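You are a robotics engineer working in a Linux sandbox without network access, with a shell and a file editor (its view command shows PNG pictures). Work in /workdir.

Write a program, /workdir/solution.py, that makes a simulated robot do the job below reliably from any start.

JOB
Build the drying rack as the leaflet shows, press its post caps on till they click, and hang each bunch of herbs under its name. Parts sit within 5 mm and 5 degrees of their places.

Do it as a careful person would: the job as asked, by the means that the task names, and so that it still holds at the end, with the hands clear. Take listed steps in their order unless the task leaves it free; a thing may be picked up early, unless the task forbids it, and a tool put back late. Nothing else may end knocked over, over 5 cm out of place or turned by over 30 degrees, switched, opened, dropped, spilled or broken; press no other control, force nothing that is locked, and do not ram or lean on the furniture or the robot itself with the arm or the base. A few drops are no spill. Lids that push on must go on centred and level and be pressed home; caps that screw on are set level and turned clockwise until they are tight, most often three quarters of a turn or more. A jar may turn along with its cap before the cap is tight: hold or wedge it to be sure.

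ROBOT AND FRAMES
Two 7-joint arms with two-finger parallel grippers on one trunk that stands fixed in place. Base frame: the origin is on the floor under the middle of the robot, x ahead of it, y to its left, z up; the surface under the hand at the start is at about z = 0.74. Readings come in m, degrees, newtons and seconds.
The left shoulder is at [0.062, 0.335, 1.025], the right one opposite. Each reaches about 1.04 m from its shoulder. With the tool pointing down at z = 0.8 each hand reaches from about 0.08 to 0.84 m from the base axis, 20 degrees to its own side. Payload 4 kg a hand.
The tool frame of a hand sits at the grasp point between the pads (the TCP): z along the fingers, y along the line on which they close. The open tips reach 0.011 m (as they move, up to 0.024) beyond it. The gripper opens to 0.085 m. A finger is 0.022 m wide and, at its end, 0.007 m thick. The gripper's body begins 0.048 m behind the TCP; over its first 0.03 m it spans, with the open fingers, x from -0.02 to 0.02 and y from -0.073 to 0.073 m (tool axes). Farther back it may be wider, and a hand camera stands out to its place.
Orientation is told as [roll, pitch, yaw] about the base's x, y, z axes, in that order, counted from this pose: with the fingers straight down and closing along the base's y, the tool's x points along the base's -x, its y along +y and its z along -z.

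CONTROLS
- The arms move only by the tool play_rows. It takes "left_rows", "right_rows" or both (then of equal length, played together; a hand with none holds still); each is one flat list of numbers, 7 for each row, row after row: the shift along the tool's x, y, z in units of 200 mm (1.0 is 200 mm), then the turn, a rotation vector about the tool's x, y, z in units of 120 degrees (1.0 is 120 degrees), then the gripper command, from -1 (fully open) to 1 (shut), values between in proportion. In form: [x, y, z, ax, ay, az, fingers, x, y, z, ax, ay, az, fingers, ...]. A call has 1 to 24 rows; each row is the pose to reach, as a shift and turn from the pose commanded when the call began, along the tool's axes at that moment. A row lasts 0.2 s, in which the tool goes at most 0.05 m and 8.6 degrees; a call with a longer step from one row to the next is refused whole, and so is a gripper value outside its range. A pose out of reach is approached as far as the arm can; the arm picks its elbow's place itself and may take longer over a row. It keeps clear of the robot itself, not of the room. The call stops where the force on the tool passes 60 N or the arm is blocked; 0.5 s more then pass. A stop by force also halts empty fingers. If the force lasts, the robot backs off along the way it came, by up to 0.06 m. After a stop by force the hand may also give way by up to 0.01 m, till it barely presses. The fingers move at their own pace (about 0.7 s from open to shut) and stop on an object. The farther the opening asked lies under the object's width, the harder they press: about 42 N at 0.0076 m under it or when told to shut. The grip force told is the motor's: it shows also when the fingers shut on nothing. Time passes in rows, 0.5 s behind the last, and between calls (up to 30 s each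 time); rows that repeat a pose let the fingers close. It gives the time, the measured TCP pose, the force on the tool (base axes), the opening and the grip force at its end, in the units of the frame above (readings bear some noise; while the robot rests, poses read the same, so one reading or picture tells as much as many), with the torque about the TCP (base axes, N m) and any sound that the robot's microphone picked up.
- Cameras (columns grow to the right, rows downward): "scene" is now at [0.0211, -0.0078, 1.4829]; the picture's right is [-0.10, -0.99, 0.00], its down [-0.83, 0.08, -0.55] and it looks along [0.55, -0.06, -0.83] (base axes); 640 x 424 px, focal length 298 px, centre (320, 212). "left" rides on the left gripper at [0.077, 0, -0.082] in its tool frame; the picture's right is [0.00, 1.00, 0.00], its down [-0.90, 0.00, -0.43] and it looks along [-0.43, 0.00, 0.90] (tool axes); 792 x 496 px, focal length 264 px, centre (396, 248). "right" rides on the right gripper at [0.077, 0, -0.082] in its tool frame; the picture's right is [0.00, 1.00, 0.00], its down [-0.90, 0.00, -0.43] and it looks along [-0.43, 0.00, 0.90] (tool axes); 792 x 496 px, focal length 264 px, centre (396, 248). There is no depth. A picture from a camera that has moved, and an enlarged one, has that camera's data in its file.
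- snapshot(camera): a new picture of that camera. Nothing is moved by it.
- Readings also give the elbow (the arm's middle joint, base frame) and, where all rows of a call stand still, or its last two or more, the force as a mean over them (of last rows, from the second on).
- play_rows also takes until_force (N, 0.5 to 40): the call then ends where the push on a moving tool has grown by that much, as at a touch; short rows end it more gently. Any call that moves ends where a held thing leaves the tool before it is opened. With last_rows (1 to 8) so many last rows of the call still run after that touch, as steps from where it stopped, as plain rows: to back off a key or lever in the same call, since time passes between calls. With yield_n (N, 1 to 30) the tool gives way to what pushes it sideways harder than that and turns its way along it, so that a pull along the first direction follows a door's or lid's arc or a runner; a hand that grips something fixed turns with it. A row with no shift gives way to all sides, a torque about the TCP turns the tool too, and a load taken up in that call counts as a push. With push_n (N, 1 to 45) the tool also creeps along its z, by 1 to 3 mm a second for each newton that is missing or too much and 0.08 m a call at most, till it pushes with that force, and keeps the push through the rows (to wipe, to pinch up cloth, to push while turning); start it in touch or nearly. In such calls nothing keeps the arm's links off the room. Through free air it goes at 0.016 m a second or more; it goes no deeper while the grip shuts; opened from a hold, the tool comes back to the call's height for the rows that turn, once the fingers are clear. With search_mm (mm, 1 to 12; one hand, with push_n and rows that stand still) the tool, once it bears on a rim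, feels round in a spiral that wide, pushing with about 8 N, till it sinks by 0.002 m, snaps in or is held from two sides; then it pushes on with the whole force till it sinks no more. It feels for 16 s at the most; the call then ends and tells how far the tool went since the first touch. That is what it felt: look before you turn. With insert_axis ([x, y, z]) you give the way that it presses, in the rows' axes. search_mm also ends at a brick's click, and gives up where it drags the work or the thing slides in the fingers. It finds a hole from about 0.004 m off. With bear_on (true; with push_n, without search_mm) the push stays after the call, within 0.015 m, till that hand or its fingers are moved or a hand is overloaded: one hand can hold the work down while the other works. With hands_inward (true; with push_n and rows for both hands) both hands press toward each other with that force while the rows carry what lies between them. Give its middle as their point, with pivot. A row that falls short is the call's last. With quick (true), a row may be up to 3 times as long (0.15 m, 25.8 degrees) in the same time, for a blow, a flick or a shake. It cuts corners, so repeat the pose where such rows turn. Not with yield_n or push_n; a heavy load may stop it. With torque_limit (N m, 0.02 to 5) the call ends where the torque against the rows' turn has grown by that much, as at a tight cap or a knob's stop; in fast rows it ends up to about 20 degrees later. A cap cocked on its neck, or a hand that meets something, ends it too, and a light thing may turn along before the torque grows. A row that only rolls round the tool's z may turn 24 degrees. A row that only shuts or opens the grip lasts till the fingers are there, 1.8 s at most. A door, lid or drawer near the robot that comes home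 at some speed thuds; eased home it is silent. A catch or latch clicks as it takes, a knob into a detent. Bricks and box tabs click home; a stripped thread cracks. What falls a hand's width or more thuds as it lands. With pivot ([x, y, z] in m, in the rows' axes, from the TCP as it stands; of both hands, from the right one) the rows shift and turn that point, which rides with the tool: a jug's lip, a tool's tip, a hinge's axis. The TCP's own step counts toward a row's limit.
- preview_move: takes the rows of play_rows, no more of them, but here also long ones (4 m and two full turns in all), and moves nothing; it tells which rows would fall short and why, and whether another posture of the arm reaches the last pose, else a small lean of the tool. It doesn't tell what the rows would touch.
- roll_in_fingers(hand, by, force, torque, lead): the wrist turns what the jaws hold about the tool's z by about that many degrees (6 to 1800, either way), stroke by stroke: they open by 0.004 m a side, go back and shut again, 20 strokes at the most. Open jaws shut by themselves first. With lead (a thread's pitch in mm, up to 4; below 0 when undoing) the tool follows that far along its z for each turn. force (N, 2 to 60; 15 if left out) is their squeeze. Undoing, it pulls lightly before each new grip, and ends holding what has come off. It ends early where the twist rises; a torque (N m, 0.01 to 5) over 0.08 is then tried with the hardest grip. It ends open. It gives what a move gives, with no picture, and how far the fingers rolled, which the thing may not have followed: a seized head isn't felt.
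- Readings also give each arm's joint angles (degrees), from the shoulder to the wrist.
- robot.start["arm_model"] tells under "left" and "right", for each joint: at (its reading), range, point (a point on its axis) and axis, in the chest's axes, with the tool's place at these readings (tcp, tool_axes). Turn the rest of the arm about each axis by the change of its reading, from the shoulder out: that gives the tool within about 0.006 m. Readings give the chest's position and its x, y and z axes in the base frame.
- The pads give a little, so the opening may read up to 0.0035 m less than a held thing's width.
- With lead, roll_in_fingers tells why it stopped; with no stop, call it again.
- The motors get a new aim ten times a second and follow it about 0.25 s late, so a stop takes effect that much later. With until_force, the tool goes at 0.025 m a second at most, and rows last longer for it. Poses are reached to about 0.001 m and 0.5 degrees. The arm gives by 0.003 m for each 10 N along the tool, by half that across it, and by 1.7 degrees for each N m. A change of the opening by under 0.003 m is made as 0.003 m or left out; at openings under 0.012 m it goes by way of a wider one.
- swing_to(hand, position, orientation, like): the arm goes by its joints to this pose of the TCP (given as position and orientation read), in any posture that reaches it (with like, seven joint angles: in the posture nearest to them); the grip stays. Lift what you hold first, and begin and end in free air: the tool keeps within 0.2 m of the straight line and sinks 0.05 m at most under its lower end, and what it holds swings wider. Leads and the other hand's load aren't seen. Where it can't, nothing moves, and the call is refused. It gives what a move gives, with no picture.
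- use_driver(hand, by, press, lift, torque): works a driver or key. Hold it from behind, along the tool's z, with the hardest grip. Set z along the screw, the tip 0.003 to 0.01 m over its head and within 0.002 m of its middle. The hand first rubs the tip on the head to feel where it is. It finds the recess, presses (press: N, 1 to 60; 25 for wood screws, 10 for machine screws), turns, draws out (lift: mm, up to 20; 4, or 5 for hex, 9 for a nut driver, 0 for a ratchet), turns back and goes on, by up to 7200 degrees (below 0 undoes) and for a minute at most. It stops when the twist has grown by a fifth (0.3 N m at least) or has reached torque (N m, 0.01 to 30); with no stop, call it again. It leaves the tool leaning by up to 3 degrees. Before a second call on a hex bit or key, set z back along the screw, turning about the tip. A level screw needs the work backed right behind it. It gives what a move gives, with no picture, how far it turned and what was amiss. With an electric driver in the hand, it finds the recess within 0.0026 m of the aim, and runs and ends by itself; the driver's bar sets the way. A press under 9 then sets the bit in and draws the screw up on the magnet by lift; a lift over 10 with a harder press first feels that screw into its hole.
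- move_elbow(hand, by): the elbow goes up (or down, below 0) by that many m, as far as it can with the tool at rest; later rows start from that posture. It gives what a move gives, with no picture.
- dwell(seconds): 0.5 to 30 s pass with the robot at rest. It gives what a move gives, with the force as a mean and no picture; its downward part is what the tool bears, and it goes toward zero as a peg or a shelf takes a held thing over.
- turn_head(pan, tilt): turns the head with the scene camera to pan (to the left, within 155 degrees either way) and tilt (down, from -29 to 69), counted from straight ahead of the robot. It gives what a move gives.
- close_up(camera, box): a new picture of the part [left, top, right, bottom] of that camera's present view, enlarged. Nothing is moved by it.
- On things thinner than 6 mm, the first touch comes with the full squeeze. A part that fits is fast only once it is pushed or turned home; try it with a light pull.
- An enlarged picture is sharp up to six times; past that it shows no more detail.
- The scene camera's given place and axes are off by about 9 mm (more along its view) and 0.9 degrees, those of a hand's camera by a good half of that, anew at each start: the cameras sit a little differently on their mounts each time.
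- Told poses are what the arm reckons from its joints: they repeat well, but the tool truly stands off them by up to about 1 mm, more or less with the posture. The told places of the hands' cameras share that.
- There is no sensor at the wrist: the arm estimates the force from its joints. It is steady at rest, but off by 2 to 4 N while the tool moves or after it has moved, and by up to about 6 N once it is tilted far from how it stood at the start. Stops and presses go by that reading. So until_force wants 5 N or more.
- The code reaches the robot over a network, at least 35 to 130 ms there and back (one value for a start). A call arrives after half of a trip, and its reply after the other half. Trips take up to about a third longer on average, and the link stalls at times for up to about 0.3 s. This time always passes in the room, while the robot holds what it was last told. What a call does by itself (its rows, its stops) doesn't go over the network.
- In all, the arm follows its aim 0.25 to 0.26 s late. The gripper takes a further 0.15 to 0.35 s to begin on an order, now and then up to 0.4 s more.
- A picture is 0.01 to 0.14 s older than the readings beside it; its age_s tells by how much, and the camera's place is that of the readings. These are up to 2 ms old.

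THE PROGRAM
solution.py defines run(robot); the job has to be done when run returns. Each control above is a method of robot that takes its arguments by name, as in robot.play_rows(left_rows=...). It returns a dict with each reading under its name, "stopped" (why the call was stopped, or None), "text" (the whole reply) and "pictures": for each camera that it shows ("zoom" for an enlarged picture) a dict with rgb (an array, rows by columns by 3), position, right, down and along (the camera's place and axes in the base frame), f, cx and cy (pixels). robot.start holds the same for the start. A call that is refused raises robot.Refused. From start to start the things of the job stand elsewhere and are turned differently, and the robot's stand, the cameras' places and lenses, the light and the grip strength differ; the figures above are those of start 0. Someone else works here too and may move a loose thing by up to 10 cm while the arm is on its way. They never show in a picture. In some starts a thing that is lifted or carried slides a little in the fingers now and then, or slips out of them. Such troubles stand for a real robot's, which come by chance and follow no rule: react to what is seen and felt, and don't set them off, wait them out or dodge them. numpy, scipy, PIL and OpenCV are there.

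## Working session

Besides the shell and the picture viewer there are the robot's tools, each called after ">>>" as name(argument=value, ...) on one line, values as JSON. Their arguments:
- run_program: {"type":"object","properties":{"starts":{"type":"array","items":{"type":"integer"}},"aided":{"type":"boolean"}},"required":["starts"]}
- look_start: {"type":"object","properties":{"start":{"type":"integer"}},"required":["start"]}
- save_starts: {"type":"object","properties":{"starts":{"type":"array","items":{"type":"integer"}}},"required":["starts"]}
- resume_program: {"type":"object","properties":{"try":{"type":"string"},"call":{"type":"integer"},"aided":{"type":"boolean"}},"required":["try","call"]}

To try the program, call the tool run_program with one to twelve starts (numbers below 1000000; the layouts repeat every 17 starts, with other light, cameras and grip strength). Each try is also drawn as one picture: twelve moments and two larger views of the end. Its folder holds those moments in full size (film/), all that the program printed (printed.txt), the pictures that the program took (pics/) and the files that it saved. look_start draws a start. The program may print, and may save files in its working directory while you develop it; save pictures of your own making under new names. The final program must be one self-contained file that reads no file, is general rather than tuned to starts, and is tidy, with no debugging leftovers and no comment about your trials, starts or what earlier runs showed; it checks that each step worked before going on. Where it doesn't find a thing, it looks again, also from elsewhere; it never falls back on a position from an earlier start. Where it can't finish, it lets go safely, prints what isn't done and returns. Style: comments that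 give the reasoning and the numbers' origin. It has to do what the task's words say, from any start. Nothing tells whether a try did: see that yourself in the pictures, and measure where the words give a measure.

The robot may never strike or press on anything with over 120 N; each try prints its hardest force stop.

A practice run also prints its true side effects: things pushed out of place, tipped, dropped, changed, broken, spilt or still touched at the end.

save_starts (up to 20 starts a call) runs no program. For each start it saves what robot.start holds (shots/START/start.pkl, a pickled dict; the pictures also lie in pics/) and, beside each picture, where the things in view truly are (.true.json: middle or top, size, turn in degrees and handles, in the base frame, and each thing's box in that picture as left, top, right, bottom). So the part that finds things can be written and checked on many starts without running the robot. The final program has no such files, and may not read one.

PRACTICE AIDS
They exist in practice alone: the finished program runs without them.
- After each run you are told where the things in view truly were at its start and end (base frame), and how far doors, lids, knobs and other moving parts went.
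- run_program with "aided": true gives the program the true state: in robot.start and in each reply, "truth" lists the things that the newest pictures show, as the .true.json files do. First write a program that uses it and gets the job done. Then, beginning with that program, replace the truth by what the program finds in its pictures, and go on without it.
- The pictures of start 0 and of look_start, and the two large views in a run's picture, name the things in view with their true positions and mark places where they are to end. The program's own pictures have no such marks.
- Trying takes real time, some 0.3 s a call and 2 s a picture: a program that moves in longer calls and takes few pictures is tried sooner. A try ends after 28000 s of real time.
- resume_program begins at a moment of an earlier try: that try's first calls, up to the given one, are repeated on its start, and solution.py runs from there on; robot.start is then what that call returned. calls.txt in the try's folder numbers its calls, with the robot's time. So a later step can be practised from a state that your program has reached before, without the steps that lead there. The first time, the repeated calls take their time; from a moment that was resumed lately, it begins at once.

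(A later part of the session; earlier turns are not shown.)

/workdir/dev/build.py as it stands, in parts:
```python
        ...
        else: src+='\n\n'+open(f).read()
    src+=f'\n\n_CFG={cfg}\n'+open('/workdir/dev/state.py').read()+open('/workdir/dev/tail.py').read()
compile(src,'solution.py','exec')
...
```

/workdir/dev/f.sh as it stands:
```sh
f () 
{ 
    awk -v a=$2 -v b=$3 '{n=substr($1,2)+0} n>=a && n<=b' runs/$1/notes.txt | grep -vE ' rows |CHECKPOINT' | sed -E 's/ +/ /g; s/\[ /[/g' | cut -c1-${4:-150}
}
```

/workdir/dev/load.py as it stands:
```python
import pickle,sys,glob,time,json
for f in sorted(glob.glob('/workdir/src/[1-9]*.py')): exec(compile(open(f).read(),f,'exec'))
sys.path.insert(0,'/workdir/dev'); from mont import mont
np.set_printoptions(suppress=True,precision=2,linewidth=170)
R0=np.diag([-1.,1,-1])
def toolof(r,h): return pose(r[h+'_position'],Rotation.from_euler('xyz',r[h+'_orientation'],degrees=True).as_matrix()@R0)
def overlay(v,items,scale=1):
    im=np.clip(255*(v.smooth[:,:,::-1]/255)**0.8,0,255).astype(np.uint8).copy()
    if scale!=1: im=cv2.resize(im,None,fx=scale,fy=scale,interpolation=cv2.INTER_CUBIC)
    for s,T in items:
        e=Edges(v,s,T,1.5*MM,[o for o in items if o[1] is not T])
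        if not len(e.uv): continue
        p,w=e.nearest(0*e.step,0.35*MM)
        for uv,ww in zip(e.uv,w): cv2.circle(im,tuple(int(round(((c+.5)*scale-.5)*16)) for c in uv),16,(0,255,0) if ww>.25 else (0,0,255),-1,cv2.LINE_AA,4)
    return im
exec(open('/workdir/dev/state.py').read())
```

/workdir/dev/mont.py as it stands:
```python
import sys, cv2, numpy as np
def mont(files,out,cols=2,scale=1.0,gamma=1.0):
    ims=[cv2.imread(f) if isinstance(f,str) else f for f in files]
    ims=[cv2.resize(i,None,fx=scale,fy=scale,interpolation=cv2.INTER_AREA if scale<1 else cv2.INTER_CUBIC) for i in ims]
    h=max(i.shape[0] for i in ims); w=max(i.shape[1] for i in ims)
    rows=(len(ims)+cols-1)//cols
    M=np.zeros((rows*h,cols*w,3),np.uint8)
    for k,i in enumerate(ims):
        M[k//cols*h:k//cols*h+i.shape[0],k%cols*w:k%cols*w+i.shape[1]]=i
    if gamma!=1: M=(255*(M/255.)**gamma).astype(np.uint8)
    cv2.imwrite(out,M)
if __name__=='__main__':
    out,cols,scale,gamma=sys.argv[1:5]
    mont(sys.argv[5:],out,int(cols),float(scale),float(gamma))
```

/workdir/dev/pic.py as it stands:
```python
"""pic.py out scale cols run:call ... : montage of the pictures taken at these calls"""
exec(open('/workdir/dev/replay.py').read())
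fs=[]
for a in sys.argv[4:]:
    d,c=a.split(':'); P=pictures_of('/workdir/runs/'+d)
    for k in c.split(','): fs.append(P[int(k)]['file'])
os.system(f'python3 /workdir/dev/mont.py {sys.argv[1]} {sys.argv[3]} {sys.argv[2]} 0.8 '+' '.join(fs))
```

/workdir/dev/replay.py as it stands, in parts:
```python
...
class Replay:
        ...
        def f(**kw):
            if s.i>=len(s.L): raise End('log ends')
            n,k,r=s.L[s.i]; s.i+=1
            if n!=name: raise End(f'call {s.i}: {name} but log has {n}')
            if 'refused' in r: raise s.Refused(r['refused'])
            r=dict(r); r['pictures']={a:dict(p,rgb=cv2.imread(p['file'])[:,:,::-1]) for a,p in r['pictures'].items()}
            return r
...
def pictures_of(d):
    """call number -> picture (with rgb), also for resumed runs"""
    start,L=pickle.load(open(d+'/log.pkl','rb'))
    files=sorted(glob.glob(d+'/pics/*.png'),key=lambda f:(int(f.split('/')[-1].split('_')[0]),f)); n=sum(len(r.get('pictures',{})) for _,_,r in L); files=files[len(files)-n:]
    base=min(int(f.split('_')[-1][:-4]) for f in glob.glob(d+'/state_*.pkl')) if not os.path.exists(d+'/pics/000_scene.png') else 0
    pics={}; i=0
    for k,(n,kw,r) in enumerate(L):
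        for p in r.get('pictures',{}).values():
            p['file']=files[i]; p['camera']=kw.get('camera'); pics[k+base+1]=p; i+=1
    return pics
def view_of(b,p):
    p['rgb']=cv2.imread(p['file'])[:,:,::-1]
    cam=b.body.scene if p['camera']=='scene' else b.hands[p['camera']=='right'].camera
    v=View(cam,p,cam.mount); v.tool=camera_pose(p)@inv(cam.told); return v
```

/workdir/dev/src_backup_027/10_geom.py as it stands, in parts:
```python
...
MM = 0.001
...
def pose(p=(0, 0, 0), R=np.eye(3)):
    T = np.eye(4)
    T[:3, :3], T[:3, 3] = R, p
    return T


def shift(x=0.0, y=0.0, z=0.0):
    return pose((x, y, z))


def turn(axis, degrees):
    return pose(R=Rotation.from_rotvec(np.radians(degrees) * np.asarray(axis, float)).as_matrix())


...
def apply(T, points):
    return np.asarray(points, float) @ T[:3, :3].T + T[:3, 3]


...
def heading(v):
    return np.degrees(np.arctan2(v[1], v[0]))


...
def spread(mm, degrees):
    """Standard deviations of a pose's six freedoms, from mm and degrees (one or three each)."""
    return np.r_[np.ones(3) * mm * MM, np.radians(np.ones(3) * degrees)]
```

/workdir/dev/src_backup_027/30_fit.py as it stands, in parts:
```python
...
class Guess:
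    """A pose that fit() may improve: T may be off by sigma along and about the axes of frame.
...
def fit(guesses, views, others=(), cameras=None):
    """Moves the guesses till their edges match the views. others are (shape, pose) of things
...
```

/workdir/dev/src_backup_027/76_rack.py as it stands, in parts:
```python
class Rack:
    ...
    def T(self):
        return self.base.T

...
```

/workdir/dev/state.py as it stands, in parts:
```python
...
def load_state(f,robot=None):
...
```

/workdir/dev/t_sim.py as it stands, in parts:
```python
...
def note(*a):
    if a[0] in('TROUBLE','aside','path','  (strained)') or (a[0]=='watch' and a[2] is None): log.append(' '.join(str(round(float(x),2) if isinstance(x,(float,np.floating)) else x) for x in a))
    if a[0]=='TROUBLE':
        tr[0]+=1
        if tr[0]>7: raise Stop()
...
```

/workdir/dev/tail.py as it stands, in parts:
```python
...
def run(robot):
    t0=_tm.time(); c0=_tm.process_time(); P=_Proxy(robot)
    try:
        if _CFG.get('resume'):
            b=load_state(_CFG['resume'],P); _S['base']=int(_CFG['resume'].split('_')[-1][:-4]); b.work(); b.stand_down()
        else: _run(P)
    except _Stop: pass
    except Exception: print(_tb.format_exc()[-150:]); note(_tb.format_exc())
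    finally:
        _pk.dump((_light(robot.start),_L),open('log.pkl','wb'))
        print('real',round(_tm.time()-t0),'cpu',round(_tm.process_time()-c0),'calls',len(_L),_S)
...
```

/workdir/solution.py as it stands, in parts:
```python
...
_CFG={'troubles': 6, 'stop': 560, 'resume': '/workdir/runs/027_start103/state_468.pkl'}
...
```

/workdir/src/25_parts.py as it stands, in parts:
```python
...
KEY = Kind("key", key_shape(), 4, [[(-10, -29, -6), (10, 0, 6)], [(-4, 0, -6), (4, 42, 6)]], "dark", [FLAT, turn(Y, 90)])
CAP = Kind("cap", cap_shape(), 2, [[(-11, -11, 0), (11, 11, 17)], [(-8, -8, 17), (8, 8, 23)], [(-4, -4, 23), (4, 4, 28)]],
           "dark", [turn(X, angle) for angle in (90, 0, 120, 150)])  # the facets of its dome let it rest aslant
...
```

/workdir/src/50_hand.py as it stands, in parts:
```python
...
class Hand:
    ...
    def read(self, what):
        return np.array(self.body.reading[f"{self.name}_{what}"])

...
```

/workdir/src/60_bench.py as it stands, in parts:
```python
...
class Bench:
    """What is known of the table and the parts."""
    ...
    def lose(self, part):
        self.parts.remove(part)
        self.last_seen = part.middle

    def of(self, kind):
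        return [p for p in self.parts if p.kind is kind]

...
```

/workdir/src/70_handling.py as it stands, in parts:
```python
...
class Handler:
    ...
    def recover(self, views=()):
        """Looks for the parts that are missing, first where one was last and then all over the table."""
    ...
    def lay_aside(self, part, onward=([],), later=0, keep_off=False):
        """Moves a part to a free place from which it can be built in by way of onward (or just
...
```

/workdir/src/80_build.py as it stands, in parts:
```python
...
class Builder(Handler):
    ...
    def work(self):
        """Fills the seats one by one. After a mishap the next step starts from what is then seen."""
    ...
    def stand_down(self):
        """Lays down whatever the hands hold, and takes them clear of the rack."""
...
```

>>> resume_program(try="027_start103", call=468)

```text
start 103: the program ran to its end; ended at 1430 s after 282 calls; force stops 0; side effects: none; picture: runs/028_start103/film.png
truly, at the start (base frame, m): rack base middle [0.574, -0.055, 0.757], turned -98.0 degrees; rack post middle [0.28, -0.065, 0.75], turned 92.0 degrees; drying screen middle [0.418, 0.188, 0.748], turned 0.0 degrees; wooden key middle [0.343, -0.523, 0.746], turned -57.0 degrees; wooden key middle [0.601, -0.583, 0.746], turned -46.0 degrees; rack post middle [0.339, -0.03, 0.75], turned 83.0 degrees; drying screen middle [0.453, 0.351, 0.748], turned -3.0 degrees; wooden key middle [0.527, -0.503, 0.746], turned 166.0 degrees; wooden key middle [0.647, -0.469, 0.746], turned -157.0 degrees; lavender bunch middle [0.532, -0.322, 0.752], turned -84.0 degrees; marigold bunch middle [0.354, -0.268, 0.752], turned -88.0 degrees; mint bunch middle [0.552, -0.396, 0.752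], turned -87.0 degrees; rose bunch middle [0.374, -0.429, 0.752], turned -57.0 degrees; chamomile bunch middle [0.495, -0.258, 0.752], turned -93.0 degrees; cornflower bunch middle [0.34, -0.337, 0.752], turned -92.0 degrees; peg rail middle [0.424, -0.048, 0.749], turned -94.0 degrees
truly, at the end (base frame, m): rack base middle [0.574, -0.055, 0.757], turned -98.0 degrees; rack post middle [0.554, -0.188, 0.879], turned 82.0 degrees; drying screen middle [0.574, -0.054, 0.852], turned -98.0 degrees; wooden key middle [0.55, -0.188, 0.838], turned -98.0 degrees; wooden key middle [0.589, 0.08, 0.838], turned -98.0 degrees; rack post middle [0.593, 0.079, 0.879], turned -98.0 degrees; drying screen middle [0.573, -0.054, 0.81], turned -98.0 degrees; wooden key middle [0.589, 0.08, 0.796], turned -98.0 degrees; wooden key middle [0.55, -0.187, 0.796], turned -98.0 degrees; lavender bunch middle [0.559, 0.046, 0.94], turned -98.0 degrees; marigold bunch middle [0.554, 0.008, 0.94], turned -98.0 degrees; mint bunch middle [0.549, -0.031, 0.94], turned -98.0 degrees; rose bunch middle [0.543, -0.07, 0.94], turned -98.0 degrees; chamomile bunch middle [0.537, -0.108, 0.94], turned -99.0 degrees; cornflower bunch middle [0.531, -0.147, 0.94], turned -99.0 degrees; peg rail middle [0.555, -0.052, 0.994], turned -98.0 degrees
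real 763 cpu 93 calls 282 {'t': 1429.5, 'pics': 98, 'base': 468, 'troubles': 2}
```

```bash
cd /workdir; . dev/f.sh; f 028_start103 468 540 200; grep -c snap runs/028_start103/notes.txt
```

```text
[471 906s] cap [0.82 0.75 0.66 0.64]
[471 906s] fill the right cap left 1.47 [0.61 0.39 0.75]
[474 912s] others -4.65 [22.26 21.92 16.5 0.7 0.55]
[474 912s] confirm cap 0.95 0.89 75 [5.17 15.84 11.03 34.34 -95.2 64.6 ]
[474 912s] TROUBLE the cap does not lie as it seemed to
[474 912s] aside cap 3 4.48 [0.51 0.39 0.75]
[477 919s] confirm cap 0.95 0.91 74 [-0.28 0.34 -0.4 0.6 -0.61 -0.46]
[480 926s] took cap 21.7 37.4 [0.8 0.3 0.6]
[481 926s] confirm cap 0.8 0.7 70 [0.28 -0.59 -0.76 -0.26 -9.89 3.39]
[488 941s] confirm cap 0.37 0.84 74 [-6.01 1. 1.68 0.03 7.11 -0. ]
[488 941s] fill the right cap left 2.07 [0.51 0.4 0.75]
[488 941s] swing left 2 [12.7 79.3 24.6 29.3 0.3 117.6 8.6] to [-6.28 25.36 18.73 128.42 -68.44 23.74 102.62] 0.17
[493 950s] confirm cap 0.96 0.92 64 [-0.34 0.16 3.03 0.06 1.63 -0. ]
[497 958s] took cap 21.7 37.9 [0.9 -1. -1.1]
[498 958s] confirm cap 0.9 0.84 51 [-0.73 0.39 -0.32 0.02 -0.28 0. ]
[502 971s] watch 31 [-0.99 0.12 -0.03]
[503 971s] rack 0 0.66 634 [-1.89 1.25 0.24 -0.05 0.02 -0.27]
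[505 971s] measure 2 0.8 0.83 379 [-0.02 0.3 -0.05 -0.02 -0.22 -0.07] [-0. -0.47 0.11 -0.07 0.13 -0.17] [1.11 -0.54 -0.21]
[510 978s] measure 2 0.86 0.91 381 [0.27 0.13 -0.33 0.05 0.09 -0.23] [-0.31 -0.43 0.03 0.02 -0.04 0.09] [1.4 -0.55 -0.28]
[510 978s] aim 12.0 [0.53 -0.46 0.55]
[514 986s] pushed 0.0 -0.14 [0.5 -0.2 0.1]
[516 986s] measure 2 0.77 0.87 348 [-0.04 0.08 0.13 -0.09 0.08 0.23] [-0.15 -0.62 -0.15 0.12 -0.15 -0.09] [1.33 -0.63 -0.33]
[516 986s] reach 0.0 -1.04 [-0.1 -0.39 1.04]
[520 991s] holds the right cap 0.76 89 0.9 [0.5 0.54 0.04 0.04 -0.01 -0.06]
[520 991s] press right 0.6 [-0. 0. -1.]
[525 1006s] pressing -0.5 
[526 1006s] pressing 1.5 
[527 1008s] pressing 5.1 
[528 1008s] pressing 9.1 
[529 1009s] pressing 13.2 
[530 1010s] REPLY heard: snap
[530 1010s] pressing 16.1 snap
[532 1013s] fill the bunch for peg 1 right 2.36 [0.53 -0.32 0.75]
[535 1018s] confirm bunch 0.97 0.94 80 [0.46 2.54 -2.2 -2.17 0.92 1.25]
[538 1024s] took bunch 12.4 26.9 [-0.2 0.3 1.7]
[539 1024s] confirm bunch 0.9 0.89 83 [0.24 -0.21 -0.04 0.21 -0.58 0.35]
[540 1026s] swing right 4 [-9.5 51.5 -21.6 76. 17.6 71.1 -8.5] to [58.18 48.21 -23.68 104.16 96.37 89.07 -147.22] 0.62
2
```

```bash
cd /workdir; cat dev/build.py; python3 - <<'E'
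s=open('/workdir/dev/tail.py').read()
s=s.replace("[:-4]); b.work(); b.stand_down()","[:-4])\n            if _CFG.get('hook'): exec(open(_CFG['hook']).read(),dict(globals(),b=b))\n            b.work(); b.stand_down()")
open('/workdir/dev/tail.py','w').write(s)
E
cat > dev/hook1.py <<'E'
def upset(part,index):
    kind=part.kind; rests=kind.rests; places=type(b).free_places
    def only(self,p,keep):
        kind.rests=[rests[index]]
        try: return places(self,p,keep)
        finally: kind.rests=rests
    type(b).free_places=only
    try: b.lay_aside(part)
    except Trouble as t: note('hook',t)
    finally: type(b).free_places=places
    note('hook',kind.name,part.T[2,:3],part.middle)
    if part in b.bench.parts: b.bench.lose(part)
    b.recover()
keys=b.bench.of(KEY); caps=b.bench.of(CAP)
for p in keys[:2]: upset(p,1)
upset(caps[0],1)
E
cat > /tmp/hs.py <<'E'
import re
s=open('/workdir/dev/t_sim.py').read(); print(s[:3000])
E
python3 /tmp/hs.py
```

```text
"""build.py clean | dev [stop=N] [resume=runs/X/state_N.pkl] [extra.py]"""
import sys,glob,re,os
src=''.join(open(f).read() for f in sorted(glob.glob('/workdir/src/[0-9]*.py')))
if sys.argv[1]=='clean':
    src=''.join(l for l in src.splitlines(True) if not l.rstrip().endswith('# dev')).rstrip()+'\n'
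    assert 'note(' not in src and 'checkpoint' not in src
else:
    cfg={}
    for f in sys.argv[2:]:
        if f.startswith('stop='): cfg['stop']=int(f[5:])
        elif f.startswith('troubles='): cfg['troubles']=int(f[9:])
        elif f.startswith('resume='): cfg['resume']=os.path.abspath(f[7:]); assert os.path.exists(cfg['resume'])
        else: src+='\n\n'+open(f).read()
    src+=f'\n\n_CFG={cfg}\n'+open('/workdir/dev/state.py').read()+open('/workdir/dev/tail.py').read()
compile(src,'solution.py','exec')
open('/workdir/solution.py','w').write(src); print(len(src.splitlines()),'lines')
"""plans a whole job from a state with all moves made true by fiat: finds dead ends in the planning"""
exec(open('/workdir/dev/replay.py').read())
import traceback
def fake(B):
    b=B.bench
    class R:
        class Refused(Exception): pass
        def __getattr__(s,n): raise End(n)
    B.body.robot=R()
    def setq(h,q):
        T=h.chain.forward(q)[0][0]; B.body.reading[h.name+'_joint angles']=list(q); h.tool=T
    def play(s,poses,**o):
        steps,strain=s.chain.trace(s.q,poses)
        if not np.isfinite(strain[0]): note('  (strained)',s.name,steps[-1,0])
        setq(s,steps[-1,0]); s.tool=poses[-1]
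        B.body.reading[s.name+'_width']=max(s.opening,s.want if getattr(s,'want',0) else 0)
    Hand.play=play
    Hand.swing=lambda s,q:setq(s,q)
    Hand.press=lambda s,w,m:True
    Camera.look=lambda s,p=None:s
    Handler.check=lambda s,h,p,felt=False:None
    take=Handler.take
    def t(s,part,grasp,then=None):
        grasp.hand.want=grasp.width; take(s,part,grasp,then)
    Handler.take=t
    lg=Hand.let_go
    def l(s): s.want=0; lg(s)
    Hand.let_go=l
    Rack.find=lambda s,v:s.T
    Rack.holds=lambda s,*a:True
    Fitting.holds=lambda s:True
    Fitting.measure=lambda s,*a,**k:None
    def ff(s): 
        base=s.rack.base; base.checked=True
        if base.T[:3,1]@base.middle<0: base.T=base.T@turn(Z,180)
    Builder.find_front=ff
class Stop(Exception): pass
tr=[0]; log=[]
def note(*a):
    if a[0] in('TROUBLE','aside','path','  (strained)') or (a[0]=='watch' and a[2] is None): log.append(' '.join(str(round(float(x),2) if isinstance(x,(float,np.floating)) else x) for x in a))
    if a[0]=='TROUBLE':
        tr[0]+=1
        if tr[0]>7: raise Stop()
def checkpoint(b): pass
def show(*a): pass
B=load_state(sys.argv[1]); fake(B); b=B.bench
for h in B.hands: h.want=h.gripped if h.load else 0
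if len(sys.argv)>2:  # someone moves a loose thing
    rng=np.random.default_rng(int(sys.argv[2]))
    for k in range(int(sys.argv[3]) if len(sys.argv)>3 else 1):
      for _ in range(500):
        p=rng.choice(b.resting()) if rng.random()>0.25 else b.of(BASE)[0]; a=rng.uniform(0,2*np.pi); r=rng.uniform(0.05,0.1)
        T=shift(r*np.cos(a),r*np.sin(a))@pose(p.middle)@turn(Z,rng.uniform(-5,5))@pose(-p.middle)@p.T
        o=b.plan.outline(p.kind,T,3*MM)
        if not (o&(~b.top|b.covered(b.resting([p]),0))).any(): log.append(f'moved {p.kind.name} {p.middle} by {r*np.cos(a):.2f},{r*np.sin(a):.2f}'); p.T=T; break
B.sited=False
t0=time.time()
try: B.work(); B.stand_down(); res='OK'
except (Stop,Trouble) as e: res=f'FAIL {e} at {B.rack.undone()[0].name}'; B.body.robot=None; dump_state(B,f'/tmp/fail_{sys.argv[2] if len(sys.argv)>2 else 0}.pkl')
except Exception: res='CRASH '+traceback.format_exc()
print('==',*sys.argv[1:],res,round(time.time()-t0),'s\n   '+'\n   '.join(log))
```

```bash
cd /workdir; python3 - <<'E'
s=open('/workdir/dev/build.py').read()
s=s.replace("        elif f.startswith('resume=')","        elif f.startswith('hook='): cfg['hook']=os.path.abspath(f[5:])\n        elif f.startswith('resume=')")
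open('/workdir/dev/build.py','w').write(s)
s=open('/workdir/dev/t_sim.py').read()
s=s.replace("t0=time.time()\n","if os.environ.get('HOOK'):\n    Bench.lose=lambda s,p:None\n    exec(open(os.environ['HOOK']).read(),dict(globals(),b=B))\nt0=time.time()\n").replace("('TROUBLE','aside',","('hook','TROUBLE','aside',")
open('/workdir/dev/t_sim.py','w').write(s)
E
HOOK=dev/hook1.py python3 dev/t_sim.py runs/027_start103/state_96.pkl
```

```text
== runs/027_start103/state_96.pkl OK 22 s
   aside key 41 7.19 [ 0.54 -0.58  0.75]
   hook key [-1.  0.  0.] [ 0.54 -0.58  0.75]
   aside key 67 8.46 [ 0.29 -0.53  0.75]
   hook key [-1.  0.  0.] [ 0.29 -0.53  0.75]
   aside cap 5 4.8 [0.51 0.5  0.75]
   hook cap [0. 0. 1.] [0.51 0.5  0.75]
```

```bash
cd /workdir; python3 dev/build.py dev troubles=8 stop=12 resume=runs/027_start103/state_96.pkl hook=dev/hook1.py
```

```text
2689 lines
```

>>> resume_program(try="027_start103", call=96)

```text
start 103: the program ran to its end; ended at 1235 s after 504 calls; force stops 0; side effects: none; picture: runs/029_start103/film.png
truly, at the start (base frame, m): rack base middle [0.574, -0.055, 0.757], turned -98.0 degrees; rack post middle [0.28, -0.065, 0.75], turned 92.0 degrees; drying screen middle [0.418, 0.188, 0.748], turned 0.0 degrees; wooden key middle [0.343, -0.523, 0.746], turned -57.0 degrees; wooden key middle [0.601, -0.583, 0.746], turned -46.0 degrees; rack post middle [0.339, -0.03, 0.75], turned 83.0 degrees; drying screen middle [0.453, 0.351, 0.748], turned -3.0 degrees; wooden key middle [0.527, -0.503, 0.746], turned 166.0 degrees; wooden key middle [0.647, -0.469, 0.746], turned -157.0 degrees; lavender bunch middle [0.532, -0.322, 0.752], turned -84.0 degrees; marigold bunch middle [0.354, -0.268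, 0.752], turned -88.0 degrees; mint bunch middle [0.552, -0.396, 0.752], turned -87.0 degrees; rose bunch middle [0.374, -0.429, 0.752], turned -57.0 degrees; chamomile bunch middle [0.495, -0.258, 0.752], turned -93.0 degrees; cornflower bunch middle [0.34, -0.337, 0.752], turned -92.0 degrees; peg rail middle [0.424, -0.048, 0.749], turned -94.0 degrees
truly, at the end (base frame, m): rack base middle [0.575, -0.055, 0.757], turned -98.0 degrees; rack post middle [0.557, -0.189, 0.879], turned 82.0 degrees; drying screen middle [0.575, -0.054, 0.852], turned -98.0 degrees; wooden key middle [0.552, -0.189, 0.838], turned -98.0 degrees; wooden key middle [0.589, 0.08, 0.838], turned -98.0 degrees; rack post middle [0.593, 0.079, 0.879], turned -98.0 degrees; drying screen middle [0.575, -0.054, 0.81], turned -98.0 degrees; wooden key middle [0.589, 0.08, 0.796], turned -98.0 degrees; wooden key middle [0.552, -0.188, 0.796], turned -99.0 degrees; lavender bunch middle [0.559, 0.046, 0.94], turned -98.0 degrees; marigold bunch middle [0.354, -0.268, 0.752], turned -88.0 degrees; mint bunch middle [0.552, -0.396, 0.752], turned -87.0 degrees; chamomile bunch middle [0.495, -0.258, 0.752], turned -93.0 degrees; peg rail middle [0.557, -0.052, 0.994], turned -98.0 degrees; post cap middle [0.557, -0.189, 1.017], turned -18.0 degrees; post cap middle [0.593, 0.079, 1.017], turned 87.0 degrees
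real 1134 cpu 168 calls 504 {'t': 1234.4, 'pics': 162, 'base': 96, 'troubles': 5}
```

```bash
cd /workdir; . dev/f.sh; f 029_start103 96 600 170 | grep -v -e aim -e pushed -e reach -e swing -e rows -e pressing -e " rack 0" | cut -c1-135 | awk '!/measure/ || NR%3==0'
```

```text
[96 0s] aside key 41 7.19 [0.54 -0.58 0.75]
[102 225s] confirm key 0.92 0.9 155 [-0.34 -0.65 0.91 -0.06 0.04 -0.02]
[106 233s] took key 70.7 37.9 [2.8 1.2 -1.1]
[107 233s] others 34.23 [33.6 11.22 -11.77 -22.12]
[107 233s] confirm key 0.85 0.7 153 [2.05 0.44 -0.47 -0.06 0.04 0.02]
[111 241s] REFUSED it found no way there; nothing moved
[119 256s] confirm key 0.91 0.82 154 [1.11 -2.5 -0.44 -0.5 0.02 -0.02]
[119 256s] hook key [-1. -0. -0.] [0.54 -0.58 0.75]
[122 267s] key [0.83 0.6 0.56 0.33 0.28 0.28]
[122 267s] aside key 67 7.83 [0.29 -0.53 0.75]
[125 281s] confirm key 0.94 0.88 154 [0.12 -1.11 -0.85 -0. 0.12 0.12]
[128 288s] took key 70.7 38.3 [1.1 -0.2 0.1]
[129 288s] confirm key 0.9 0.83 144 [-0.19 -0.05 -0.27 -0.04 0.1 0.08]
[135 302s] others -11.03 [-4.18 -6.12 -6.94 -11.03]
[135 302s] confirm key 0.16 0.4 141 [-2.09 9.29 2.9 -173.29 -0.01 0.04]
[135 302s] hook the key is not where it lay
[135 302s] hook key [-1. 0. 0.] [0.29 -0.53 0.75]
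[138 309s] key [0.54 0.54 0.46 0.4 0.16]
[138 309s] aside cap 5 4.79 [0.51 0.5 0.75]
[142 321s] confirm cap 0.85 0.71 45 [0.97 0.56 0.56 0.01 -1.03 0. ]
[145 327s] took cap 21.7 37.7 [1.9 -0.7 -0.6]
[146 327s] others 6.68 [8.04 2.25 1.74 1.6 1.56]
[146 327s] confirm cap 0.85 0.69 26 [-0.61 0.25 -0.26 0. 0.28 -0. ]
[153 344s] confirm cap 0.85 0.72 46 [0.96 2.3 -0.06 0. 0. -5.57]
[153 344s] hook cap [-0. 0. 1.] [0.51 0.5 0.75]
[156 349s] cap [0.77 0.7 0.59 0.58]
[156 349s] fill the lower left key right 1.32 [0.53 -0.5 0.75]
[160 362s] confirm key 0.73 0.95 128 [-0.19 2.85 -0.2 -0.08 0.01 -0.12]
[163 369s] took key 20.1 38.9 [1.8 0.9 0.4]
[164 369s] confirm key 0.53 0.89 98 [0.3 0.61 0.08 -0.05 0.01 0.28]
[167 380s] watch 25 [0.95 0.14 -0.28]
[170 380s] shifted 117.29 138.46
[170 380s] measure 2 0.79 0.75 353 [-0.03 -0.17 0.39 -0.58 2.24 0.3 ] [0.46 2.15 -1.66 -0. -0.14 0.11] [1.01 -0.36 2.59]
[174 390s] shifted 140.7 163.82
[178 397s] measure 2 0.75 0.85 392 [0.08 -0.02 -0. -0.09 -0.02 0.05] [0.07 -0.17 -0. -0.01 -0. 0.01] [1.45 1.12 1.6 ]
[190 418s] holds the lower left key 0.85 196 0.88 [-0.29 -1.09 -0.87 2.11 1.25 -0.22]
[190 418s] fill the lower right key right 1.57 [0.65 -0.47 0.74]
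[194 428s] confirm key 0.96 0.92 119 [0.7 2.67 -0.22 -0.04 -0.01 0.19]
[197 435s] took key 20.1 38.8 [1.1 1.3 -0.7]
[198 435s] confirm key 0.95 0.92 100 [0.04 1.55 -0.11 -0.06 0.02 -0.08]
[201 445s] watch 26 [0.89 0.36 -0.29]
[204 445s] shifted 122.59 132.05
[212 460s] measure 2 0.78 0.83 376 [-0.47 0.08 0.7 0.25 -0.16 0.01] [-0.07 0.12 -0.02 -0.01 0.07 0.03] [2.58 1.47 1.5 ]
[223 478s] measure 2 0.69 0.48 371 [0.72 0.04 -0.71 0.42 0.47 0.2 ] [0.56 1.06 -0.07 0.4 0.29 0.28] [1.99 2. 1.25]
[227 484s] holds the lower right key 0.85 196 0.84 [-0.1 -1.5 0.57 2.23 2.12 0.03]
[227 484s] fill the lower screen left 1.75 [0.45 0.35 0.75]
[232 498s] confirm screen 0.92 0.85 168 [-0.41 0.68 0.34 -0.06 -0.05 -0.05]
[235 505s] took screen 8.1 38.3 [0.6 0. 1.5]
[236 505s] confirm screen 0.0 0.72 129 [0.18 -0.68 0.04 0. 0.04 0.16]
[240 519s] watch 60 [0.07 0.75 -0.66]
[243 519s] shifted 87.09 95.16
[246 527s] measure 2 0.66 0.97 32 [0.03 0.01 0.29 -0.1 0.04 0.04] [0.29 -0.26 0.1 0.01 -0.01 0.16] [-0.62 -1.45 -2. ]
[263 557s] measure 2 0.83 0.84 49 [0.29 -0.32 0.29 -0.36 -0.25 0.28] [-1.51 0.01 -0.29 -0.01 -0.01 0.02] [-0.65 -1.12 -1.83]
[267 562s] holds the lower screen 0.81 371 0.81 [-0.75 0.13 -0.7 0.19 0.26 -0. ]
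[267 562s] fill the upper left key left 5.06 [0.29 -0.53 0.75]
[275 580s] others -7.65 [-9.13 -11.2 -13.1 -20.8 ]
[275 580s] confirm key 0.24 0.32 141 [2.18 -1.89 -0.28 0.02 0. 7.04]
[275 580s] TROUBLE the key is not where it lay
[279 594s] key [0.55 0.54 0.48 0.39 0.16]
[279 594s] fill the upper left key left 4.64 [0.29 -0.53 0.75]
[284 610s] others -10.48 [-4.47 -9.37 -10.15 -19.32]
[284 610s] confirm key 0.25 0.34 141 [1.65 -2. -0.49 0.02 0. 6.24]
[284 610s] TROUBLE the key is not where it lay
[288 625s] key [0.54 0.53 0.43 0.39 0.11]
[288 625s] fill the upper left key left 6.05 [0.29 -0.53 0.75]
[293 641s] others -5.03 [-5.43 -7.37 -11.82 -17.39]
[293 641s] confirm key 0.25 0.37 101 [-0.33 -0.29 1.84 -1.06 -0. -0.01]
[293 641s] TROUBLE the key is not where it lay
[297 655s] key [0.56 0.55 0.42 0.42 0.12]
[297 655s] fill the upper left key left 6.03 [0.29 -0.53 0.75]
[302 670s] others -10.31 [-3.68 -10.1 -11.62 -25.59]
[302 670s] confirm key 0.22 0.35 141 [3.9 -0.01 4.06 -2.92 -89.97 2.95]
[302 670s] TROUBLE the key is not where it lay
[306 684s] key [0.53 0.5 0.5 0.46 0.19]
[306 684s] aside key 65 8.8 [0.56 -0.54 0.75]
[309 702s] confirm key 0.88 0.76 153 [0.45 0.71 -0.89 -1.19 -0.02 -0.05]
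[312 709s] took key 71.3 38.4 [2. 0.3 -1.1]
[313 709s] others 32.87 [34.01 5.53 -19.3 -19.31]
[313 709s] confirm key 0.83 0.67 146 [-0.58 0.55 -0.77 0.72 -0.1 -0.1 ]
[315 711s] REFUSED it found no way there; nothing moved
[324 734s] confirm key 0.9 0.83 152 [3.38 0.55 -1.67 0.02 -0.02 -0.11]
[324 734s] fill the upper left key right 2.75 [0.56 -0.55 0.74]
[327 740s] confirm key 0.98 0.97 116 [-1.87 2.05 0.58 0.04 0.01 -0.06]
[330 747s] took key 20.1 39.3 [0.9 -1.8 -0.4]
[331 747s] confirm key 0.93 0.89 99 [-0.02 0.42 0.27 0.08 0. 0.31]
[334 754s] REFUSED it found no way there; nothing moved
[335 754s] REFUSED it found no way there; nothing moved
[336 754s] REFUSED it found no way there; nothing moved
[339 766s] watch 26 [0.95 0.13 -0.28]
[350 778s] measure 2 0.86 0.96 189 [0.06 -0.05 -0.03 -0.46 -0.26 -0.16] [-0.17 0.5 -0.25 0.01 -0.08 -0.06] [1. -0.09 2.31]
[357 790s] holds the upper left key 0.86 200 0.98 [-0.16 -1.18 -0.42 2.2 1.27 -0.71]
[357 790s] fill the upper right key right 3.68 [0.29 -0.53 0.75]
[362 804s] others 29.43 [31.75 29.45 -3.2 -15.15]
[362 804s] confirm key 0.8 0.68 145 [-0.18 1.66 0.39 1.38 0.06 0. ]
[365 811s] took key 12.4 28.4 [-0.2 -1.8 0.3]
[366 811s] others 11.92 [16.69 11.02 5.54 -3.01]
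[366 811s] confirm key 0.81 0.71 75 [-0.53 11.3 0.43 -179.85 -0.07 -0.11]
[367 813s] aside key 22 5.93 [0.49 -0.53 0.75]
[373 828s] others -16.13 [33.82 -1.18 -16.13 -27.68]
[373 828s] confirm key 0.87 0.73 150 [4.3 -1.58 -7.34 8.34 -89.78 -8.29]
[373 828s] fill the upper right key right 4.28 [0.48 -0.52 0.75]
[377 837s] confirm key 0.98 0.97 116 [-0.85 2.87 -0.35 -0.02 0.01 0.43]
[380 844s] took key 20.1 39.0 [0.1 -2.2 -0.5]
[381 844s] confirm key 0.95 0.9 98 [0.68 1.18 0.01 0.03 0. 0.12]
[386 863s] watch 26 [0.92 0.39 -0.02]
[389 863s] shifted 103.97 123.26
[389 863s] measure 2 0.82 0.92 168 [0.76 -0.38 -1.11 -1.24 3.34 0.67] [0.13 -3.08 -1. 0.52 0.08 -0.27] [-0.09 -0.12 4.07]
[399 883s] measure 2 0.79 0.72 120 [-0.08 -0.01 -0.04 0.65 -0.19 0.07] [0.15 2.68 -0.8 -0.41 -0.08 0.37] [0.17 0.37 4.33]
[403 888s] holds the upper right key 0.88 196 0.99 [-0.04 -0.75 0.76 2.14 1.31 -0.19]
[403 888s] fill the upper screen right 1.76 [0.42 0.19 0.75]
[407 898s] confirm screen 0.97 0.94 155 [1.26 -0.94 -0.69 0.02 -0.01 0.03]
[410 904s] took screen 8.1 39.2 [-0.3 -0.7 1.1]
[411 904s] confirm screen 0.92 0.84 155 [0.19 0.08 -0.1 -0.02 -0.05 0.01]
[415 918s] watch 57 [-0.29 0.85 -0.43]
[434 942s] measure 2 0.73 0.76 41 [0.08 -0.02 0.23 -0.14 -0.03 -0. ] [-0.01 -0.24 0.16 0.01 0.01 0.17] [0.4 -0.69 0.35]
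[442 956s] holds the upper screen 0.75 373 0.75 [-0.9 0.61 -0.73 0.13 0.15 0.12]
[442 956s] fill the rail right 1.35 [0.42 -0.05 0.75]
[447 967s] confirm rail 0.95 0.97 237 [0.87 0.06 -0.56 -0.01 -0.05 -0.02]
[450 974s] took rail 23.9 37.9 [0.2 -1.8 0.4]
[451 974s] confirm rail 0.92 0.91 183 [-0.16 -0.21 0.22 0.04 -0. 0.11]
[455 987s] watch 59 [-0.13 0.95 -0.28]
[458 987s] shifted 148.77 160.67
[458 987s] measure 2 0.72 0.79 84 [-1.22 0.05 4.89 0.03 -0.24 -0.21] [0.26 0.36 -0.08 -0.02 0. 0.32] [-0.88 -0.57 1.16]
[471 1012s] measure 2 0.78 0.77 48 [-1.09 0. 3.74 0.01 -0.04 0.01] [0.1 0.18 0.38 0.01 -0.02 0.1 ] [-0.59 -0.77 1.41]
[475 1016s] holds the rail 0.77 636 0.73 [-0.47 0.69 -0.22 0.05 -0.05 0.14]
[475 1016s] fill the left cap left 1.63 [0.77 0.13 0.75]
[480 1031s] confirm cap 0.94 0.87 54 [0.6 0.33 0.36 0.03 1.29 -0. ]
[483 1037s] took cap 21.7 37.5 [-0.3 1.4 -0.2]
[484 1037s] confirm cap 0.91 0.85 52 [-0.38 0.45 0.52 0.04 -0.2 -0. ]
[489 1054s] watch 32 [-0.37 0.88 -0.29]
[503 1068s] measure 2 0.78 0.92 319 [0.13 0.33 -0.17 -0.01 -0.08 -0.25] [0.02 -0.2 -0.22 0.03 0.04 0.09] [0.72 -1.35 -1.55]
[514 1082s] holds the left cap 0.83 90 0.97 [0.54 -0.11 1.45 -0.84 -0.5 0.24]
[514 1082s] press left 1.32 [-0. -0. -1.]
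[525 1103s] REPLY heard: snap
[527 1106s] fill the right cap left 2.82 [0.51 0.5 0.75]
[530 1113s] confirm cap 0.93 0.87 45 [-0.21 -0.63 0.48 0. 0. 1.37]
[533 1120s] took cap 22.0 38.3 [0.8 0.8 -1.1]
[534 1120s] confirm cap 0.91 0.82 40 [-0.47 -0.03 0.46 0.01 0. -1.53]
[537 1131s] watch 34 [-0.99 0.13 -0.03]
[549 1144s] measure 2 0.93 0.85 396 [0.35 -0.08 -0.41 -0.12 0.11 0.15] [-0.2 -0.41 0.21 -0.01 -0.07 -0. ] [1.04 -0.4 -0.87]
[553 1149s] holds the right cap 0.6 85 0.92 [-0. -0.37 -0.2 0.49 -0.31 0.01]
[553 1149s] press right 0.56 [-0. 0. -1.]
[564 1172s] REPLY heard: snap
[566 1175s] fill the bunch for peg 1 right 2.35 [0.53 -0.32 0.75]
[569 1180s] confirm bunch 0.95 0.9 80 [0.43 2.49 -2.14 -2.09 0.89 1.02]
[572 1186s] took bunch 12.4 26.8 [0.3 0.4 0.8]
[573 1186s] confirm bunch 0.9 0.92 83 [1.45 0.18 -0.17 -0.01 -0.19 0.51]
[580 1206s] watch 27 [0.79 0.61 -0.02]
[583 1206s] measure 2 0.86 0.74 802 [-0.51 -0.19 0.02 -0.11 -0.87 -0. ] [0.5 1.91 -0.34 0.16 0.1 0.14] [0.77 0.65 2.66]
[595 1227s] measure 2 0.89 0.84 800 [0.19 0.25 0.38 -1.3 1.27 -0.35] [0.09 -0.04 0.06 -0.01 -0. -0.03] [1.25 0.77 2.22]
[600 1234s] holds the bunch for peg 1 0.88 152 0.82 [-0.12 -0.21 -0.23 -0.37 -0.15 -0.2 ]
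```

```bash
cd /workdir; python3 dev/pic.py pics/m.png 0.55 3 029_start103:135,138,275,362,366,373
```

```text
Traceback (most recent call last):
  File "/workdir/dev/pic.py", line 6, in <module>
    for k in c.split(','): fs.append(P[int(k)]['file'])
                                     ~^^^^^^^^
KeyError: 135
```

View /workdir/pics/m.png

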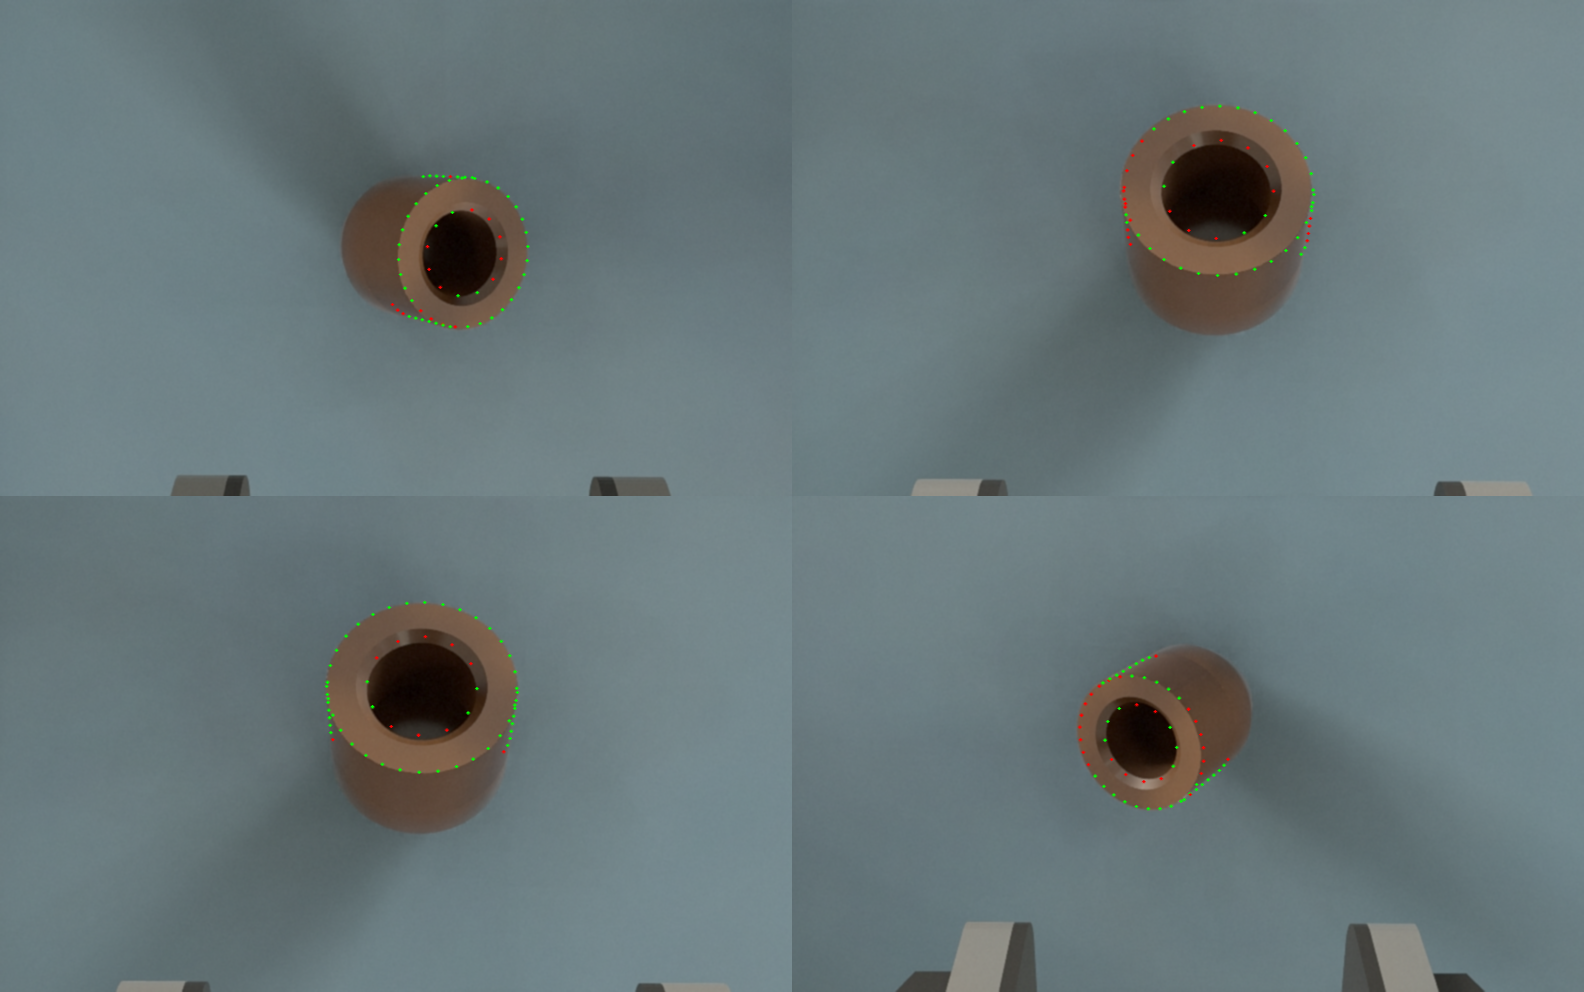

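```bash
cd /workdir; sed -i "s|    base=min(int(f.split('_')\[-1\]\[:-4\]) for f in glob.glob(d+'/state_\*.pkl')) if not os.path.exists(d+'/pics/000_scene.png') else 0|    base=int(open(d+'/printed.txt').read().split(\"'base': \")[1].split(',')[0].split('}')[0]) if \"'base'\" in open(d+'/printed.txt').read() else 0|" dev/replay.py; grep -n "base=" dev/replay.py; python3 dev/pic.py pics/m.png 0.55 3 029_start103:135,138,275,362,366,373
```

```text
40:    base=int(open(d+'/printed.txt').read().split("'base': ")[1].split(',')[0].split('}')[0]) if "'base'" in open(d+'/printed.txt').read() else 0
```

View /workdir/pics/m.png

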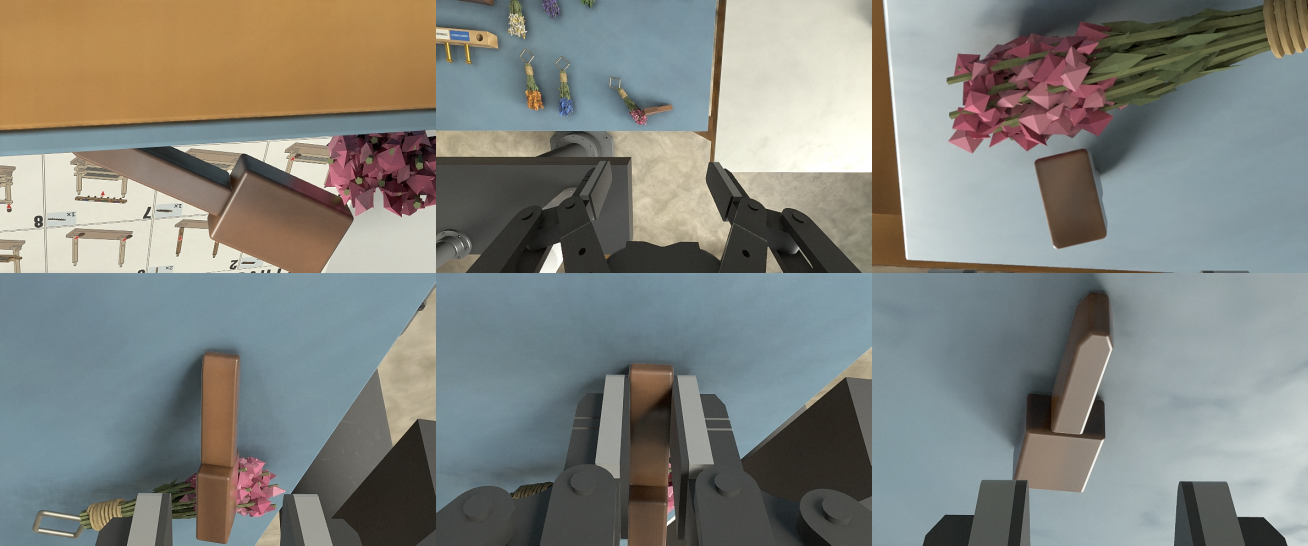

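```bash
cd /workdir; cat > /tmp/tc.py <<'E'
exec(open('/workdir/dev/replay.py').read())
d='runs/029_start103'
B=load_state(d+'/state_156.pkl'); b=B.bench; pics=pictures_of(d)
V=[view_of(B,pics[n]) for n in (135,275,284,362)]
for v in V: print(v.eye, v.T[:3,2])
res=[]
rng=np.random.default_rng(0)
for a in (-25,-12,0,12,25):
  for yaw in range(0,360,20):
   for k in range(3):
    T=shift(0.29+0.005*rng.normal(),-0.53+0.005*rng.normal(),b.level+0.01)@turn(Z,yaw)@turn(X,a)@turn(Y,90)@pose(-KEY.middle)
    g=Guess(KEY.shape,T,spread((6,6,4),(6,6,8)),pose(apply(T,KEY.middle))); fit([g],V); res.append((g.score,g.share,a,yaw,g.T))
res.sort(key=lambda r:-r[0])
for s,sh,a,yaw,T in res[:5]: print(round(s,1),round(sh,2),a,yaw,T[2,:3],heading(T[:,1]).round(),(apply(T,KEY.middle)-b.level*Z)/MM)
mont([overlay(v,[(KEY.shape,res[0][4])]) for v in V[:4]],'/workdir/pics/m.png',2,0.7,1)
E
python3 /tmp/tc.py
```

```text
[ 0.13 -0.59  0.72] [0.9  0.32 0.3 ]
[ 0.26 -0.33  0.85] [ 0.12 -0.88 -0.45]
[ 0.26 -0.33  0.85] [ 0.13 -0.88 -0.45]
[ 0.33 -0.71  0.87] [-0.16  0.81 -0.56]
48.3 0.64 -25 200 [-0.89 -0.43  0.14] -79.0 [ 292.74 -535.06   18.34]
-10.9 0.38 -12 180 [-0.97 -0.24  0.01] -80.0 [ 292.6  -531.86   10.31]
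-21.0 0.34 25 0 [-0.9   0.44 -0.02] 99.0 [ 291.6  -525.93    9.75]
-22.1 0.35 12 0 [-1. -0. -0.] 100.0 [ 292.28 -529.78   13.75]
-22.4 0.37 0 0 [-1.    0.03 -0.02] 100.0 [ 290.46 -517.53   13.16]
```

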